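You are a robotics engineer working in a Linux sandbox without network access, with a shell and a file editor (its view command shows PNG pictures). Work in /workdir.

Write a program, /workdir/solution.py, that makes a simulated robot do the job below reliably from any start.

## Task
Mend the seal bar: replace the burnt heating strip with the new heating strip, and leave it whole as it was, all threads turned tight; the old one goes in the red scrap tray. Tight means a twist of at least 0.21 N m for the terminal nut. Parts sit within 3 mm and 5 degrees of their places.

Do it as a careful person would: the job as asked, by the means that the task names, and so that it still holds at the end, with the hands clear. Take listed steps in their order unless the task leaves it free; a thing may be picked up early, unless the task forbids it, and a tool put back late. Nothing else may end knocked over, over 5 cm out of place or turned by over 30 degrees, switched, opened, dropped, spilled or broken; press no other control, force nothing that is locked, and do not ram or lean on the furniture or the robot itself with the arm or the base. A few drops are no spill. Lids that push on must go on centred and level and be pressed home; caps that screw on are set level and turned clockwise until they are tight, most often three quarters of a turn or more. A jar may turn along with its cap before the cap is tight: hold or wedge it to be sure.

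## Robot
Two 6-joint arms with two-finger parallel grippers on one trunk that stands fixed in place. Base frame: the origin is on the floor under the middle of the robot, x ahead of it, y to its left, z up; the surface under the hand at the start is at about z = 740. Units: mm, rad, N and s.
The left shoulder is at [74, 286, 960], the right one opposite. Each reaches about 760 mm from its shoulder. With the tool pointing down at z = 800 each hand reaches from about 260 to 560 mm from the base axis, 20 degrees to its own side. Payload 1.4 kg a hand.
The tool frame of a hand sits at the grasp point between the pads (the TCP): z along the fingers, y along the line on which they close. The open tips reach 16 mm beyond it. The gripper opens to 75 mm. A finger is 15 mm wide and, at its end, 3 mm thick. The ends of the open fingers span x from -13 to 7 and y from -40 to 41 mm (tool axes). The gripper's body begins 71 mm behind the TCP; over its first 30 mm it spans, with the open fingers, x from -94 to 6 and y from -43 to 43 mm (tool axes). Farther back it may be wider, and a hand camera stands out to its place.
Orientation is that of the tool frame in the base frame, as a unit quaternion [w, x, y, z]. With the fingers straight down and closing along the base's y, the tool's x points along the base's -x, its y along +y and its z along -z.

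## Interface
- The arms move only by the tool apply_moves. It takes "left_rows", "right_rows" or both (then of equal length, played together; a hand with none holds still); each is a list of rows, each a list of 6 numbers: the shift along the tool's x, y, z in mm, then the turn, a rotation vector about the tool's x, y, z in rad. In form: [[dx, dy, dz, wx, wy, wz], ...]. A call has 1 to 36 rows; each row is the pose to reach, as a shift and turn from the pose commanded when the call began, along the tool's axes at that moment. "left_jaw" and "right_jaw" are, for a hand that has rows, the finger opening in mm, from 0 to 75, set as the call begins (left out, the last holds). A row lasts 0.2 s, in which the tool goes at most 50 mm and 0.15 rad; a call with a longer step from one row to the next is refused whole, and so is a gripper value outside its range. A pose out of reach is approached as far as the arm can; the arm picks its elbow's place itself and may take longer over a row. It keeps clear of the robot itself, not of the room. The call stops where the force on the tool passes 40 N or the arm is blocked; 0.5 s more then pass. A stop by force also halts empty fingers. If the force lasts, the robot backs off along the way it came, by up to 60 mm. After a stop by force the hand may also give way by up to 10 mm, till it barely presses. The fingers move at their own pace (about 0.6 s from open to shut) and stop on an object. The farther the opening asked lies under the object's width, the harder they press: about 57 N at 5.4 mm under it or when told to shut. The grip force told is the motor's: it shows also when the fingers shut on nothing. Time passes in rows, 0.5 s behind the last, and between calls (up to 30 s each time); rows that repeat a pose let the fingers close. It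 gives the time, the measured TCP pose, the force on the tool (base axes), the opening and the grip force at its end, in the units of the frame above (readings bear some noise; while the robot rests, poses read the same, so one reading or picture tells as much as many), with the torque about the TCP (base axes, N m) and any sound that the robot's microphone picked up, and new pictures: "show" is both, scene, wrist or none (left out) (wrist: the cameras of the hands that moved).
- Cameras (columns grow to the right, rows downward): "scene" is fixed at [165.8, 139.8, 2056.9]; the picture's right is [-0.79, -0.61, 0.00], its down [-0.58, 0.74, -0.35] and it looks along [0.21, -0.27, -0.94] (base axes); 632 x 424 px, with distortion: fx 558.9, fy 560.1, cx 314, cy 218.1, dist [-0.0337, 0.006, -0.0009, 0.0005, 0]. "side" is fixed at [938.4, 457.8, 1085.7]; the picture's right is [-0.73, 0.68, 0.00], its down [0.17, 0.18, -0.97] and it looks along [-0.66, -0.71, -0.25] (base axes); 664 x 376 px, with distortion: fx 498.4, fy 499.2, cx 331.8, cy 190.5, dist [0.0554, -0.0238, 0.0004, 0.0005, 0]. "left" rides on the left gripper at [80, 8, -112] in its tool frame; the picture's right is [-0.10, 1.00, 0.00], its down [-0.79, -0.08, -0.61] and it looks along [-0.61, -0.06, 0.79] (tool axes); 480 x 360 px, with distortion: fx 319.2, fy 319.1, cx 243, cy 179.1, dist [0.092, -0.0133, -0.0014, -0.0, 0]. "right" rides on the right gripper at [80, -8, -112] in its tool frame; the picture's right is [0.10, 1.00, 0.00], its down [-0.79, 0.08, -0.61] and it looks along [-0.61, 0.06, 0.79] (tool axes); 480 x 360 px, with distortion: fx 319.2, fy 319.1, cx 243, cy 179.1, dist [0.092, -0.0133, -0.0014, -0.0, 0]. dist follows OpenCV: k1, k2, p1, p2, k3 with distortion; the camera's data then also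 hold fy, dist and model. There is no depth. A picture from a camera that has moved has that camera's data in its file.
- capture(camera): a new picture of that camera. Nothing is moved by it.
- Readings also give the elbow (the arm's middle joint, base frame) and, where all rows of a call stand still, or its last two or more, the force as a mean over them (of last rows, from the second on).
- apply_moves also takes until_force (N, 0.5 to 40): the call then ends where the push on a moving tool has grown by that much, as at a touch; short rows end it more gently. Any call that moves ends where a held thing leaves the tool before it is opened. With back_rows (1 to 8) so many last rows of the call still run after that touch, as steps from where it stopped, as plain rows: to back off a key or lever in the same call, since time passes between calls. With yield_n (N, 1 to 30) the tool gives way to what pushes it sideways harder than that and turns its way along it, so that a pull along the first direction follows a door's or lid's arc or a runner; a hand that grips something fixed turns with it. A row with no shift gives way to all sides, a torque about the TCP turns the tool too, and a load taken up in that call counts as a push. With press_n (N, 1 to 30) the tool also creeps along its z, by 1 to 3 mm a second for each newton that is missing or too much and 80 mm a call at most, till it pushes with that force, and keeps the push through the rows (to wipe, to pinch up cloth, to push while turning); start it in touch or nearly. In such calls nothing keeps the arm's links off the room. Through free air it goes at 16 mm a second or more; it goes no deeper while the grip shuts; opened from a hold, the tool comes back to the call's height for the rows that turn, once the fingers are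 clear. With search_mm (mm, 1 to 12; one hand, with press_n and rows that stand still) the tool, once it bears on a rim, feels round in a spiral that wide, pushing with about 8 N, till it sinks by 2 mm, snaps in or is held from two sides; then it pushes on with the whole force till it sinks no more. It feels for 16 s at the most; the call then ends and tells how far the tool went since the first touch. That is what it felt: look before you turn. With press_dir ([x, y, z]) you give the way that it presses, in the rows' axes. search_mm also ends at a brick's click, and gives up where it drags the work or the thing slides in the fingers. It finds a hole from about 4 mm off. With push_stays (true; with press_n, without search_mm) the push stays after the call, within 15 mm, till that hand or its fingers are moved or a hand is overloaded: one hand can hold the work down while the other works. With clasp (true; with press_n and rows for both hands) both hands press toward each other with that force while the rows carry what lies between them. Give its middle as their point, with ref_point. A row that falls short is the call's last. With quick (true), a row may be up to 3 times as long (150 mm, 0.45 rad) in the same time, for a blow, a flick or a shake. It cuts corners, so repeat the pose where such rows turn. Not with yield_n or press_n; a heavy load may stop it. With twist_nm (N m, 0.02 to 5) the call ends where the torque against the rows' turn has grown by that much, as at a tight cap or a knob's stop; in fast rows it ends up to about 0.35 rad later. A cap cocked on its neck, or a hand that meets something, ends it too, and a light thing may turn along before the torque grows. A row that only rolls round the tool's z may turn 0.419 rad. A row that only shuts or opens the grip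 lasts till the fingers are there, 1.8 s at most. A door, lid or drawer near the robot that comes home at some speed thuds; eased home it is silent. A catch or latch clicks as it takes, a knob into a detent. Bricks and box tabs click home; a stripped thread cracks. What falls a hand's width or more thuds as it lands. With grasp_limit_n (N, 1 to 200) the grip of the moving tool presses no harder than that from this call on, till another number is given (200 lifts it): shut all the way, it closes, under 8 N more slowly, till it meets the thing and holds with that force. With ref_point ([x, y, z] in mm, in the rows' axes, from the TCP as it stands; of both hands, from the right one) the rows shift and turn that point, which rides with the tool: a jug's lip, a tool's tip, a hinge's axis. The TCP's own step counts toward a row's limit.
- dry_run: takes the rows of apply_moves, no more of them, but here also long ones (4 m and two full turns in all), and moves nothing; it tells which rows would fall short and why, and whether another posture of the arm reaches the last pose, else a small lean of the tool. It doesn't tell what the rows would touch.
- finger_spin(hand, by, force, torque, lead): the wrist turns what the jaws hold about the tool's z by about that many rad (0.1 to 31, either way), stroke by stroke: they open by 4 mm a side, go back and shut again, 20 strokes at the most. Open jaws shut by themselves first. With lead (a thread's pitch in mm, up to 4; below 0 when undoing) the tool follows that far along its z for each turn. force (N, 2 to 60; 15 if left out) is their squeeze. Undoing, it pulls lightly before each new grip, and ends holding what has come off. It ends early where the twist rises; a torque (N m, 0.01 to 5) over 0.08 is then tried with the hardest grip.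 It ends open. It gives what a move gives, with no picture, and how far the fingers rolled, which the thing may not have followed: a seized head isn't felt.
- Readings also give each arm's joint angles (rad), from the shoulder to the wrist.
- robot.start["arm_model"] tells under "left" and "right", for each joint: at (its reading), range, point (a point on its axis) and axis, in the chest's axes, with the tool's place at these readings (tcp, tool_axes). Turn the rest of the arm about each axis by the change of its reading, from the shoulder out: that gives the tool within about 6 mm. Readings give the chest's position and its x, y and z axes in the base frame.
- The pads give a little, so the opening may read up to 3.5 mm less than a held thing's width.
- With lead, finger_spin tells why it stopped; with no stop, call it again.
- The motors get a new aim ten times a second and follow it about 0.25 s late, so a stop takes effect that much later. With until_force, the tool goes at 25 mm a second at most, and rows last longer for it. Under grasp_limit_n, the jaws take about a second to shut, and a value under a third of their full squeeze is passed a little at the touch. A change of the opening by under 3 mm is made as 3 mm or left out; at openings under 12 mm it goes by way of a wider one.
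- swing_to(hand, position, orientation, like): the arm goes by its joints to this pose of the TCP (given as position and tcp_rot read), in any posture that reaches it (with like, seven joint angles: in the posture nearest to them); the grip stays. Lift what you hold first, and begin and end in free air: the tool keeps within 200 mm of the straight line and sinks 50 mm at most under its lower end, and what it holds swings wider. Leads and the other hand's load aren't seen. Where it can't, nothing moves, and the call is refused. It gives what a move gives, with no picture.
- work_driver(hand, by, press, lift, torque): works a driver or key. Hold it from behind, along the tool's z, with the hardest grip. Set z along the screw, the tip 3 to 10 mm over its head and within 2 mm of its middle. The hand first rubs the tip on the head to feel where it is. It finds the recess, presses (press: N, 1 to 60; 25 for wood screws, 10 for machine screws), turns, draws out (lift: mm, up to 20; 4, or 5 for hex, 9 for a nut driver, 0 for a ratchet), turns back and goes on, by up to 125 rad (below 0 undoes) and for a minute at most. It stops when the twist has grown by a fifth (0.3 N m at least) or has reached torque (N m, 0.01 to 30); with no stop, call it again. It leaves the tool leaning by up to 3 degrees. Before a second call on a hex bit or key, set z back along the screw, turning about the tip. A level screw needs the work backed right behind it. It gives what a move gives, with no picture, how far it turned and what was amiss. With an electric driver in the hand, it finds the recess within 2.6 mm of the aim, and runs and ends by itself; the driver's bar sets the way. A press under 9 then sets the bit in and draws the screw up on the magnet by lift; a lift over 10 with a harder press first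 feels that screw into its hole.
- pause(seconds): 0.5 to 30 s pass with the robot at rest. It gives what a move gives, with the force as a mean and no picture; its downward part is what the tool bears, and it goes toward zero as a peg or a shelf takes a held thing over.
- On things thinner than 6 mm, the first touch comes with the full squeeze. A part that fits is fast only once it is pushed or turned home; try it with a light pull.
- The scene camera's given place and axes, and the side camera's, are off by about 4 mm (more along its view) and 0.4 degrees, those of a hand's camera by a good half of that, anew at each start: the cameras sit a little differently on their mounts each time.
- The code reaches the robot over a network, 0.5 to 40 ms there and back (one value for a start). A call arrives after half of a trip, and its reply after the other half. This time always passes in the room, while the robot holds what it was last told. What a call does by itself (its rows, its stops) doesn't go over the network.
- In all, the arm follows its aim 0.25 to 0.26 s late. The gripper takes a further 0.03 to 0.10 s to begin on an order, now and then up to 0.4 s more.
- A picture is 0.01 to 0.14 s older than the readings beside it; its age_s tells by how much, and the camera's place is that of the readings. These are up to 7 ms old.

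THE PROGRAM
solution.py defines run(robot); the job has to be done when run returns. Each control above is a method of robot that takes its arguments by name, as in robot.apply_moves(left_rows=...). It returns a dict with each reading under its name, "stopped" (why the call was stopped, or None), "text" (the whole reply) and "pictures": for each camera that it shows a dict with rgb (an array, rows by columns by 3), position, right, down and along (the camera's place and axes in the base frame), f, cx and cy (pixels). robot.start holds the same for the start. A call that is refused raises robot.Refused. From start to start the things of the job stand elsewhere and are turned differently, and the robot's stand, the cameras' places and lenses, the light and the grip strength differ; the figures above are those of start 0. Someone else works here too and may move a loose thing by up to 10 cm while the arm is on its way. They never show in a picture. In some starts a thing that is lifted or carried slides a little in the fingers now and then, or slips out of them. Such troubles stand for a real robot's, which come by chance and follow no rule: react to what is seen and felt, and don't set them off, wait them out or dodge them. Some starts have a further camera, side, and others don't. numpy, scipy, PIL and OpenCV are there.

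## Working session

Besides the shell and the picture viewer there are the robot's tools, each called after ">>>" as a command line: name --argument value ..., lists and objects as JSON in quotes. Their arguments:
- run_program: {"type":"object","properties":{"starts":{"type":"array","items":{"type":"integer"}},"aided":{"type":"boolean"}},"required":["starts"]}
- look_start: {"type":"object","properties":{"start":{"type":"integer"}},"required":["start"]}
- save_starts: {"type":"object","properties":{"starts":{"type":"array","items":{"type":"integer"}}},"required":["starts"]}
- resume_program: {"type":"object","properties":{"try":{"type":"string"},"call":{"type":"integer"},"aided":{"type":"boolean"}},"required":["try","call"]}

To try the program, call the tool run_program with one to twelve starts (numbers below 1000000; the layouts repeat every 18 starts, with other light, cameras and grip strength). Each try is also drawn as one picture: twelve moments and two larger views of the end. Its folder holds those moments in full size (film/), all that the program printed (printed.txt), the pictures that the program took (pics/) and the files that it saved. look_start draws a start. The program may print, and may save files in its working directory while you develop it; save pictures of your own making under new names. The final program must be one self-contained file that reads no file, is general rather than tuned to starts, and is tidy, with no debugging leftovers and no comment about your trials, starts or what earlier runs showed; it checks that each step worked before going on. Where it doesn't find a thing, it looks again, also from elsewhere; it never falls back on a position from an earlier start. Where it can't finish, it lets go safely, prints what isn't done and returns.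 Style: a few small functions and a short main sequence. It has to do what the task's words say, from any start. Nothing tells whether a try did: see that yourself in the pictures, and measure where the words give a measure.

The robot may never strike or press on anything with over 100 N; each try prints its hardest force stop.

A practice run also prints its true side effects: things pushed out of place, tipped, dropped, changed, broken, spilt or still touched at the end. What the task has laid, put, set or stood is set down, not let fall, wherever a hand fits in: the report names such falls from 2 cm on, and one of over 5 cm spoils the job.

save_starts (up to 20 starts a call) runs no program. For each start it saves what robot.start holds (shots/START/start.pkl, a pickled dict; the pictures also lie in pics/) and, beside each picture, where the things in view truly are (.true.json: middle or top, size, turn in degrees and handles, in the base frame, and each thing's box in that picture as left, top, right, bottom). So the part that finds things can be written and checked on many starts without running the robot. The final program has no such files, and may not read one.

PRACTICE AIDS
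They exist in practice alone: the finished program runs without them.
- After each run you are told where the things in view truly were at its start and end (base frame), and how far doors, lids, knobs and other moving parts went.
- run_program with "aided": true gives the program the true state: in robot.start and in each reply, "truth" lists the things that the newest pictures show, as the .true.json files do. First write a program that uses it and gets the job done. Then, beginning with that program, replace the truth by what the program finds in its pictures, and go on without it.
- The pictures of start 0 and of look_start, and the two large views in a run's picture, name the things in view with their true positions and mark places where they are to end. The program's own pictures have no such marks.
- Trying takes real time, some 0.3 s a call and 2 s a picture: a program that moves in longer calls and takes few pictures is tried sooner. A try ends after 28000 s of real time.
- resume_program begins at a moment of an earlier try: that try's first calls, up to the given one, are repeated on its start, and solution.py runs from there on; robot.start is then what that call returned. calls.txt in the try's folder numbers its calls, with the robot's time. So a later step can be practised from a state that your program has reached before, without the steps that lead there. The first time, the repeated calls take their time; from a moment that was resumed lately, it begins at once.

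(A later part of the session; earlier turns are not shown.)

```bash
        s.robot, s.start, s.Refused, s.log, s.n = robot, robot.start, robot.Refused, [dict(call='start', r=robot.start,n=0)], 0
    def __getattr__(s, name):
        if name.startswith('__'): raise AttributeError(name)
        def f(**kw):
            r = getattr(s.robot, name)(**kw); s.n += 1
            s.log.append(dict(call=name, kw=kw, r=r, n=s.n))
            odd=[k for k in r if ' ' in k and not k.startswith(('left_','right_','chest','stops so far')) and 'joints allow' not in k]
            if r.get('stopped') or odd: say('  !!',s.n,r.get('stopped'),[(k,r[k]) for k in odd if k!=r.get('stopped')][:4])
            return r
        return f
    def __reduce__(s): return (type(None), ())
    def truths(s,*names):
        r=[l['r'] for l in s.log if 'truth' in l['r'] and l['r'].get('pictures')]
        return [(t['name'][:9],t.get('centre'),t.get('yaw'),t.get('tilt')) for t in r[-1]['truth'] if 'centre' in t and any(n in t['name'] for n in names)] if r else ''
OUT=None;R=None;last={}
def say(*a):
    print(*a,file=OUT,flush=True)
def patch(cls,name):
    def deco(f):
        old=getattr(cls,name)
        setattr(cls,name,lambda *a,**k:f(old,*a,**k))
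    return deco
@patch(main,'fit')
def _(old,view,movers,*a,**k):
    r=old(view,movers,*a,**k);last.setdefault('fits',[]).append((movers[0].name,r[1]));return r
@patch(main,'search')
def _(old,view,movers,*a):
    r=old(view,movers,*a);P=r[1]@movers[0].place;say('  search',movers[0].name,'%.2f'%r[0],P[:3,3],'%.1f'%yaw_of(P));return r
@patch(Arm,'sight')
def _(old,A,view,movers,others,doubt,*a):
    T=A.where();m=old(A,view,movers,others,doubt,*a);sh=last['fits'][-1][1];P=movers[0].place
    if sh: last['line']+=' | %s %.2f'%(movers[0].name[:9],sh)+('' if m is None else ' arm'+six(gap(A.where(),T)) if movers[0].name=='jig' else ' %.1f %.1f %.1f %.1f°'%(*gap(m@P,P)[:3],np.degrees(gap(m@P,P)[5])))
    return m
@patch(Arm,'sight_load')
def _(old,A,view,others):
    F=flat(z=12);H=A.hold
    try: old(A,view,others)
    finally: last['line']+=' | load %.2f %.2f '%tuple(f[1] for f in last['fits'][-2:])+six(gap(inv(F)@A.hold@inv(H)@F,np.eye(4)))
@patch(Arm,'picture')
def _(old,A):
    m=A.mount;last['view']=v=old(A)
    if not A.errors.errors: say('  fingers %.2f'%last['fits'][-1][1],six(gap(A.mount,m)))
    return v
@patch(Bench,'look')
def _(old,B,A,*t):
    last['line']=''
    try: return old(B,A,*t)
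    finally:
        if A.load and A.load.seat is not None:
            P=inv(B.bar.place)@A.load.place;e={'new strip':-158,'cover':-144}.get(A.load.name,0)
            if abs(P[1,3])<10: last['line']+=' at %s'%carry(P,(e,0,0))+(' far %s'%carry(P,(-e,0,0)) if e else '')
        say('  look',R.n,last['line']);cv2.imwrite(f'ov_{R.n:03d}.jpg',overlay(last['view'],B.parts,A.hand()))
@patch(Arm,'move')
def _(old,A,*g,**k):
    try: return old(A,*g,**k)
    finally:
        r=R.log[-1]['r']
        if VERBOSE and (k.get('pace',35)<8 or len(g)>2 or not g or VERBOSE>1) and A.side+'_opening' in r:
            say('    move',R.n,A.side[0],six(gap(A.where(),g[-1])) if g else '','F',np.array(r[A.side+'_ft_force']),'M %.2f jaw %.1f'%(A.twist,A.opening))
@patch(Bench,'plan')
def _(old,B,part,support,places):
    t=time.time();A,grip,turn,place=r=old(B,part,support,places);P=support.place@place
    say('  plan %.1fs'%(time.time()-t),A.side,'lean %.0f'%np.degrees(np.arccos(-grip[2,2])),'grip',grip[:3,3],'to',P[:3,3],'%.0f'%yaw_of(P));return r
@patch(Bench,'face')
def _(old,B,nut,way):
    A,g=r=old(B,nut,way);say('  face',A.side,'lean %.0f'%np.degrees(np.arccos(-g[0][2,2])),len(g));return r
VERBOSE=1
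def go(robot,resume=None,until=None,extra=None):
    global OUT,R
    OUT=open('dbg.txt','w');R=robot=Logged(robot);first=0
    try:
        if resume:
            R.n=resume[1];first,B=pickle.load(open('/workdir/runs/%s/ck_%d.pkl'%resume,'rb'));B.robot=R;fresh=Bench.__new__(Bench)
            for A in B.arms: A.robot=R
        else: B=Bench(R)
        steps=steps_of(B)
        for k in range(first,until or len(steps)):
            name,step,*parts=steps[k];say('STEP',k,name,'n=%d t=%.0f'%(R.n,R.log[-1]['r'].get('t',0)))
            step(*parts)
            say('  truth',R.truths('heating','cover','end clamp','terminal'))
            pickle.dump((k+1,B),open(f'ck_{R.n}.pkl','wb'))
        if extra: extra(B)
        else: B.withdraw()
        say('DONE')
    except Exception as e:
        say(traceback.format_exc());print('FAILED',repr(e))
    finally:
        pickle.dump(R.log,open('log.pkl','wb'))
E
cat > dev/t18.py <<'E'
import sys,glob;sys.path.insert(0,'/workdir/dev')
import dbg
from dbg import *
from mont import mont
dbg.OUT=sys.stdout
class Fake:
    def __init__(s,L): s.start=L[0]['r'];s.L=L
    def capture(s,camera): return s.L[-1]['r']
ims=[]
for f in sorted(glob.glob('/workdir/runs/014_*/log.pkl')):
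    L=pickle.load(open(f,'rb'));B=Bench(Fake(L));print(f[-16:-8])
    for A in B.arms: A.tucked=True
    t=time.time();B.survey();print('  %.1fs'%(time.time()-t),[(t['name'][:6],t['centre'][:2],t['yaw']) for t in L[0]['r']['truth'] if t['name'] in('seal bar','red scrap tray','strip rest','new heating strip')])
    h=B.heights();v=View(L[-1]['r']['pictures']['scene'])
    im=np.uint8(np.clip(np.exp(np.nan_to_num(v.from_above(TABLE),nan=-9)+tone(GREEN))-20,0,255))[...,::-1].copy()
    im[B.strange>0]//=2;im[distance_transform_edt(h==TABLE)*CELL>14]=(0,255,0);ims.append(im[::-1,::-1])
    B.arms[0].tucked=B.arms[1].tucked=False
    def transfer(part,support,places):
        A,grip,turn,place=B.plan(part,support,places)
        if support is not B.bar: part.place=support.place@place
        else: part.place=support.place@place
    B.transfer=transfer;B.use=B.look=B.approach=lambda *a:None
    for A in B.arms: A.goto=lambda *a,**k:None
    for name,step,*p in steps_of(B)[1:]:
        print('  %-22s'%name,end='')
        if step==B.unscrew: B.face(p[0],1)
        elif step==B.tighten: print()
        else: step(*p)
mont(ims,'/workdir/view/m1.png',3,570,labels=list('abcdefgh'))
E
python dev/t18.py 2>&1 | grep -v "tighten" | cut -c1-170 | head -150
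```

```text
_start18
  search jig 0.80 [ 437.8 -200.2  740. ] 45.4
  search scrap tray 0.72 [374.4 -66.3 740. ] 41.9
  search new strip 0.79 [ 524.9 -232.7  754. ] 47.9
  search strip rest 0.83 [ 542.9 -248.8  740. ] 47.8
  8.6s [('new he', [526.0, -239.0], -132.0), ('red sc', [377.0, -72.0], -139.0), ('seal b', [439.0, -206.0], -135.0), ('strip ', [544.0, -256.0], -132.0)]
  unscrew a nut           face right lean 30 19
  lay it aside            plan 0.2s right lean 22 grip [-4.4  0.  20.6] to [ 360. -400.  740.] 0
  unscrew a nut           face right lean 0 19
  lay it aside            plan 0.1s right lean 0 grip [-1.2  0.  21.2] to [ 270. -370.  740.] -45
  take off a clamp        plan 0.2s right lean 30 grip [ 7.6 -0.  17.7] to [ 600. -280.  740.] -135
  take off a clamp        plan 0.0s right lean 0 grip [ 0.8  0.  18.7] to [ 300. -430.  740.] -45
  take off the cover      plan 0.0s right lean 0 grip [-121.2    0.    18.7] to [ 561.4 -265.5  754. ] 48
  scrap the burnt strip   plan 0.0s right lean 0 grip [38.8  0.  11.7] to [374.4 -66.3 745. ] 42
  fit the new strip       plan 0.0s right lean 0 grip [-135.2    0.    10.7] to [ 437.8 -200.2  776. ] 45
  put the cover back      plan 0.0s right lean 0 grip [-121.2    0.    18.7] to [ 437.8 -200.2  767. ] 45
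  put a clamp back        plan 0.0s right lean 30 grip [ 7.6 -0.  17.7] to [548.8 -87.7 780. ] -135
  put a clamp back        plan 0.0s right lean 0 grip [ 0.8  0.  18.7] to [ 326.9 -312.7  780. ] 45
  put a nut back          plan 0.1s right lean 22 grip [-4.4  0.  20.6] to [548.8 -87.7 794. ] 15
  put a nut back          plan 0.0s right lean 0 grip [-1.2  0.  21.2] to [ 326.9 -312.7  794. ] -15
_start19
  search jig 0.80 [436.5 -66.6 740. ] 45.1
  search scrap tray 0.83 [339.5  24.9 740. ] 44.6
  search new strip 0.79 [ 449.1 -179.9  754. ] 50.2
  search strip rest 0.75 [ 467.9 -195.5  740. ] 50.2
  8.0s [('new he', [451.0, -179.0], -130.0), ('red sc', [342.0, 28.0], -135.0), ('strip ', [470.0, -195.0], -130.0), ('seal b', [439.0, -64.0], -135.0)]
  unscrew a nut           face left lean 38 19
  lay it aside            plan 0.1s left lean 30 grip [-5.6  0.  20.2] to [570. 140. 740.] -0
  unscrew a nut           face right lean 0 19
  lay it aside            plan 0.1s right lean 0 grip [-1.2  0.  21.2] to [ 270. -250.  740.] 45
  take off a clamp        plan 0.2s right lean 45 grip [ 9.9 -0.  16.9] to [630. -70. 740.] -135
  take off a clamp        plan 0.1s right lean 0 grip [ 0.8  0.  18.7] to [ 300. -340.  740.] -0
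  take off the cover      plan 0.0s right lean 0 grip [-121.2    0.    18.7] to [ 487.1 -211.5  754. ] 50
  scrap the burnt strip   plan 0.1s right lean 0 grip [-41.2   0.   11.7] to [339.5  24.9 745. ] 45
  fit the new strip       plan 0.0s right lean 0 grip [-135.2    0.    10.7] to [436.5 -66.6 776. ] 45
  put the cover back      plan 0.0s right lean 0 grip [-121.2    0.    18.7] to [436.5 -66.6 767. ] 45
  put a clamp back        plan 0.0s right lean 45 grip [ 9.9 -0.  16.9] to [548.   45.3 780. ] -135
  put a clamp back        plan 0.0s right lean 0 grip [ 0.8  0.  18.7] to [ 325.  -178.6  780. ] 45
  put a nut back          plan 0.1s left lean 30 grip [-5.6  0.  20.2] to [548.   45.3 794. ] -15
  put a nut back          plan 0.1s right lean 0 grip [-1.2  0.  21.2] to [ 325.  -178.6  794. ] 15
_start21
  search jig 0.82 [ 376.8 -198.6  740. ] 44.5
  search scrap tray 0.76 [ 302.1 -110.6  740. ] 37.2
  search new strip 0.79 [ 431.1 -267.1  754. ] 40.7
  search strip rest 0.72 [ 448.4 -287.4  740. ] 40.6
  8.0s [('new he', [423.0, -275.0], -139.0), ('seal b', [368.0, -206.0], -135.0), ('strip ', [440.0, -294.0], -139.0), ('red sc', [294.0, -117.0], -142.0)]
  unscrew a nut           face right lean 12 19
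  lay it aside            plan 0.4s right lean 30 grip [-5.6  0.  20.2] to [540. -10. 740.] 45
  unscrew a nut           face right lean 0 6
  lay it aside            plan 0.1s right lean 0 grip [-1.2  0.  21.2] to [ 270. -430.  740.] -90
  take off a clamp        plan 0.3s right lean 22 grip [ 6.4 -0.  18.1] to [480.  50. 740.] -135
  take off a clamp        plan 0.1s right lean 0 grip [ 0.8  0.  18.7] to [ 330. -430.  740.] 45
  take off the cover      plan 0.0s right lean 0 grip [-121.2    0.    18.7] to [ 464.7 -306.4  754. ] 41
  scrap the burnt strip   plan 0.0s right lean 0 grip [98.8  0.  11.7] to [ 302.1 -110.6  745. ] 37
  fit the new strip       plan 0.0s right lean 0 grip [-135.2    0.    10.7] to [ 376.8 -198.6  776. ] 45
  put the cover back      plan 0.0s right lean 0 grip [-121.2    0.    18.7] to [ 376.8 -198.6  767. ] 45
  put a clamp back        plan 0.0s right lean 22 grip [ 6.4 -0.  18.1] to [489.4 -87.8 780. ] -135
  put a clamp back        plan 0.0s right lean 0 grip [ 0.8  0.  18.7] to [ 264.2 -309.4  780. ] 45
  put a nut back          plan 0.1s right lean 30 grip [-5.6  0.  20.2] to [489.4 -87.8 794. ] 15
  put a nut back          plan 0.1s right lean 0 grip [-1.2  0.  21.2] to [ 264.2 -309.4  794. ] -45
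_start23
  search jig 0.73 [364.5 108.7 740. ] 90.4
  search scrap tray 0.75 [246.6 -10.8 740. ] 101.0
  search new strip 0.75 [445.2  98.5 754. ] 88.8
  search strip rest 0.81 [469.9  98.3 740. ] 88.8
  8.5s [('new he', [436.0, 105.0], -92.0), ('red sc', [238.0, -4.0], -79.0), ('seal b', [356.0, 115.0], -90.0), ('strip ', [461.0, 104.0], -92.0)]
  unscrew a nut           face left lean 0 19
  lay it aside            plan 0.1s left lean 0 grip [-1.2  0.  21.2] to [360. 350. 740.] 0
  unscrew a nut           face right lean 0 19
  lay it aside            plan 0.2s right lean 0 grip [-1.2  0.  21.2] to [ 360. -130.  740.] 45
  take off a clamp        plan 0.1s left lean 0 grip [ 0.8  0.  18.7] to [420. 350. 740.] 0
  take off a clamp        plan 0.1s right lean 0 grip [ 0.8  0.  18.7] to [ 420. -130.  740.] 45
  take off the cover      plan 0.0s right lean 22 grip [-124.4    0.    18.1] to [494.9  97.8 754. ] 89
  scrap the burnt strip   plan 0.0s left lean 0 grip [38.8  0.  11.7] to [246.6 -10.8 745. ] -79
  fit the new strip       plan 0.0s right lean 12 grip [-137.     0.    10.4] to [364.5 108.7 776. ] 90
  put the cover back      plan 0.0s right lean 22 grip [-124.4    0.    18.1] to [364.5 108.7 767. ] 90
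  put a clamp back        plan 0.0s left lean 0 grip [ 0.8  0.  18.7] to [363.5 266.7 780. ] -90
  put a clamp back        plan 0.0s right lean 0 grip [ 0.8  0.  18.7] to [365.5 -49.3 780. ] 90
  put a nut back          plan 0.1s left lean 0 grip [-1.2  0.  21.2] to [363.5 266.7 794. ] 0
  put a nut back          plan 0.1s right lean 0 grip [-1.2  0.  21.2] to [365.5 -49.3 794. ] 30
_start24
  search jig 0.83 [ 510.6 -129.6  740. ] 44.8
  search scrap tray 0.70 [458.7  12.  740. ] 43.2
  search new strip 0.76 [ 537.9 -238.8  754. ] 48.0
  search strip rest 0.81 [ 556.7 -256.3  740. ] 47.9
  8.2s [('new he', [537.0, -245.0], -132.0), ('seal b', [510.0, -135.0], -135.0), ('red sc', [457.0, 7.0], -137.0), ('strip ', [556.0, -261.0], -132.0)]
  unscrew a nut           face right lean 45 11
  lay it aside            plan 0.2s right lean 45 grip [-7.9  0.  19.4] to [ 630. -280.  740.] -0
  unscrew a nut           face right lean 0 19
  lay it aside            plan 0.1s right lean 0 grip [-1.2  0.  21.2] to [ 360. -310.  740.] -0
  take off a clamp        plan 0.1s right lean 45 grip [ 9.9 -0.  16.9] to [ 570. -340.  740.] 180
  take off a clamp        plan 0.0s right lean 0 grip [ 0.8  0.  18.7] to [ 330. -190.  740.] -0
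  take off the cover      plan 0.0s right lean 0 grip [-121.2    0.    18.7] to [ 575.2 -273.1  754. ] 48
  scrap the burnt strip   plan 0.0s right lean 12 grip [-43.    0.   11.4] to [458.7  12.  745. ] 43
  fit the new strip       plan 0.0s right lean 0 grip [-135.2    0.    10.7] to [ 510.6 -129.6  776. ] 45
  put the cover back      plan 0.0s right lean 0 grip [-121.2    0.    18.7] to [ 510.6 -129.6  767. ] 45
  put a clamp back        plan 0.0s right lean 45 grip [ 9.9 -0.  16.9] to [622.8 -18.3 780. ] -135
  put a clamp back        plan 0.0s right lean 0 grip [ 0.8  0.  18.7] to [ 398.5 -240.9  780. ] 45
  put a nut back          plan 0.1s right lean 45 grip [-7.9  0.  19.4] to [622.8 -18.3 794. ] 15
  put a nut back          plan 0.1s right lean 0 grip [-1.2  0.  21.2] to [ 398.5 -240.9  794. ] 15
_start28
  search jig 0.74 [402.7 -39.9 740. ] 90.0
  search scrap tray 0.80 [292.5 -80.6 740. ] 89.8
  search new strip 0.75 [480.3  56.1 754. ] 89.4
  search strip rest 0.87 [505.6  56.5 740. ] 89.7
  8.2s [('new he', [484.0, 62.0], -90.0), ('red sc', [296.0, -75.0], -90.0), ('seal b', [406.0, -35.0], -90.0), ('strip ', [509.0, 61.0], -90.0)]
  unscrew a nut           face left lean 0 19
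  lay it aside            plan 0.1s left lean 0 grip [-1.2  0.  21.2] to [390. 200. 740.] -0
  unscrew a nut           face right lean 0 19
  lay it aside            plan 0.1s right lean 0 grip [-1.2  0.  21.2] to [ 390. -280.  740.] -0
  take off a clamp        plan 0.0s left lean 0 grip [ 0.8  0.  18.7] to [330. 170. 740.] -45
  take off a clamp        plan 0.0s right lean 0 grip [ 0.8  0.  18.7] to [ 480. -220.  740.] -0
  take off the cover      plan 0.0s left lean 12 grip [-123.     0.    18.4] to [530.6  56.4 754. ] -90
  scrap the burnt strip   plan 0.1s left lean 12 grip [-43.    0.   11.4] to [292.5 -80.6 745. ] -90
  fit the new strip       plan 0.0s left lean 0 grip [-135.2    0.    10.7] to [402.7 -39.9 776. ] -90
  put the cover back      plan 0.0s left lean 12 grip [-123.     0.    18.4] to [402.7 -39.9 767. ] -90
  put a clamp back        plan 0.0s left lean 0 grip [ 0.8  0.  18.7] to [402.8 118.1 780. ] -90
  put a clamp back        plan 0.0s right lean 0 grip [ 0.8  0.  18.7] to [ 402.7 -197.9  780. ] 90
  put a nut back          plan 0.1s left lean 0 grip [-1.2  0.  21.2] to [402.8 118.1 794. ] -30
  put a nut back          plan 0.1s right lean 0 grip [-1.2  0.  21.2] to [ 402.7 -197.9  794. ] 30
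_start30
  search jig 0.84 [501.4 -29.3 740. ] 89.4
  search scrap tray 0.67 [364.4 -73.9 740. ] 89.1
  search new strip 0.77 [599.9  52.2 754. ] 101.4
  search strip rest 0.80 [625.2  57.4 740. ] 101.1
  8.1s [('new he', [603.0, 47.0], -78.0), ('red sc', [370.0, -81.0], -90.0), ('seal b', [506.0, -35.0], -90.0), ('strip ', [628.0, 52.0], -78.0)]
  unscrew a nut           face left lean 12 19
  lay it aside            plan 0.1s left lean 12 grip [-3.   0.  20.9] to [510. 230. 740.] -0
  unscrew a nut           face right lean 12 19
  lay it aside            plan 0.1s right lean 12 grip [-3.   0.  20.9] to [ 510. -280.  740.] -0
  take off a clamp        plan 0.0s left lean 12 grip [-1.   0.  18.4] to [450. 230. 740.] -0
  take off a clamp        plan 0.0s right lean 0 grip [ 0.8  0.  18.7] to [ 450. -280.  740.] -0
  take off the cover      plan 0.0s left lean 45 grip [-127.9    0.    16.9] to [649.7  62.2 754. ] -79
  scrap the burnt strip   plan 0.0s right lean 22 grip [-44.4   0.   11.1] to [364.4 -73.9 745. ] 89
  fit the new strip       plan 0.0s left lean 30 grip [-139.6    0.     9.7] to [501.4 -29.3 776. ] -91
  put the cover back      plan 0.0s left lean 45 grip [-127.9    0.    16.9] to [501.4 -29.3 767. ] -91
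  put a clamp back        plan 0.0s left lean 12 grip [-1.   0.  18.4] to [503.  128.7 780. ] -91
  put a clamp back        plan 0.0s right lean 0 grip [ 0.8  0.  18.7] to [ 499.7 -187.3  780. ] 89
  put a nut back          plan 0.1s left lean 12 grip [-3.   0.  20.9] to [503.  128.7 794. ] -31
  put a nut back          plan 0.1s right lean 12 grip [-3.   0.  20.9] to [ 499.7 -187.3  794. ] -1
_start33
  search jig 0.78 [ 476.1 -174.7  740. ] 45.1
  search scrap tray 0.79 [457.7  -3.8 740. ] 50.4
  search new strip 0.77 [ 597.8 -243.9  754. ] 53.4
  search strip rest 0.81 [ 617.4 -259.1  740. ] 53.3
  8.1s [('new he', [596.0, -240.0], -127.0), ('seal b', [474.0, -171.0], -135.0), ('red sc', [456.0, -1.0], -130.0), ('strip ', [616.0, -255.0], -127.0)]
  unscrew a nut           face right lean 45 17
  lay it aside            plan 0.1s right lean 38 grip [-6.8  0.  19.8] to [ 570. -190.  740.] 45
  unscrew a nut           face right lean 0 19
  lay it aside            plan 0.1s right lean 0 grip [-1.2  0.  21.2] to [ 300. -340.  740.] 0
```

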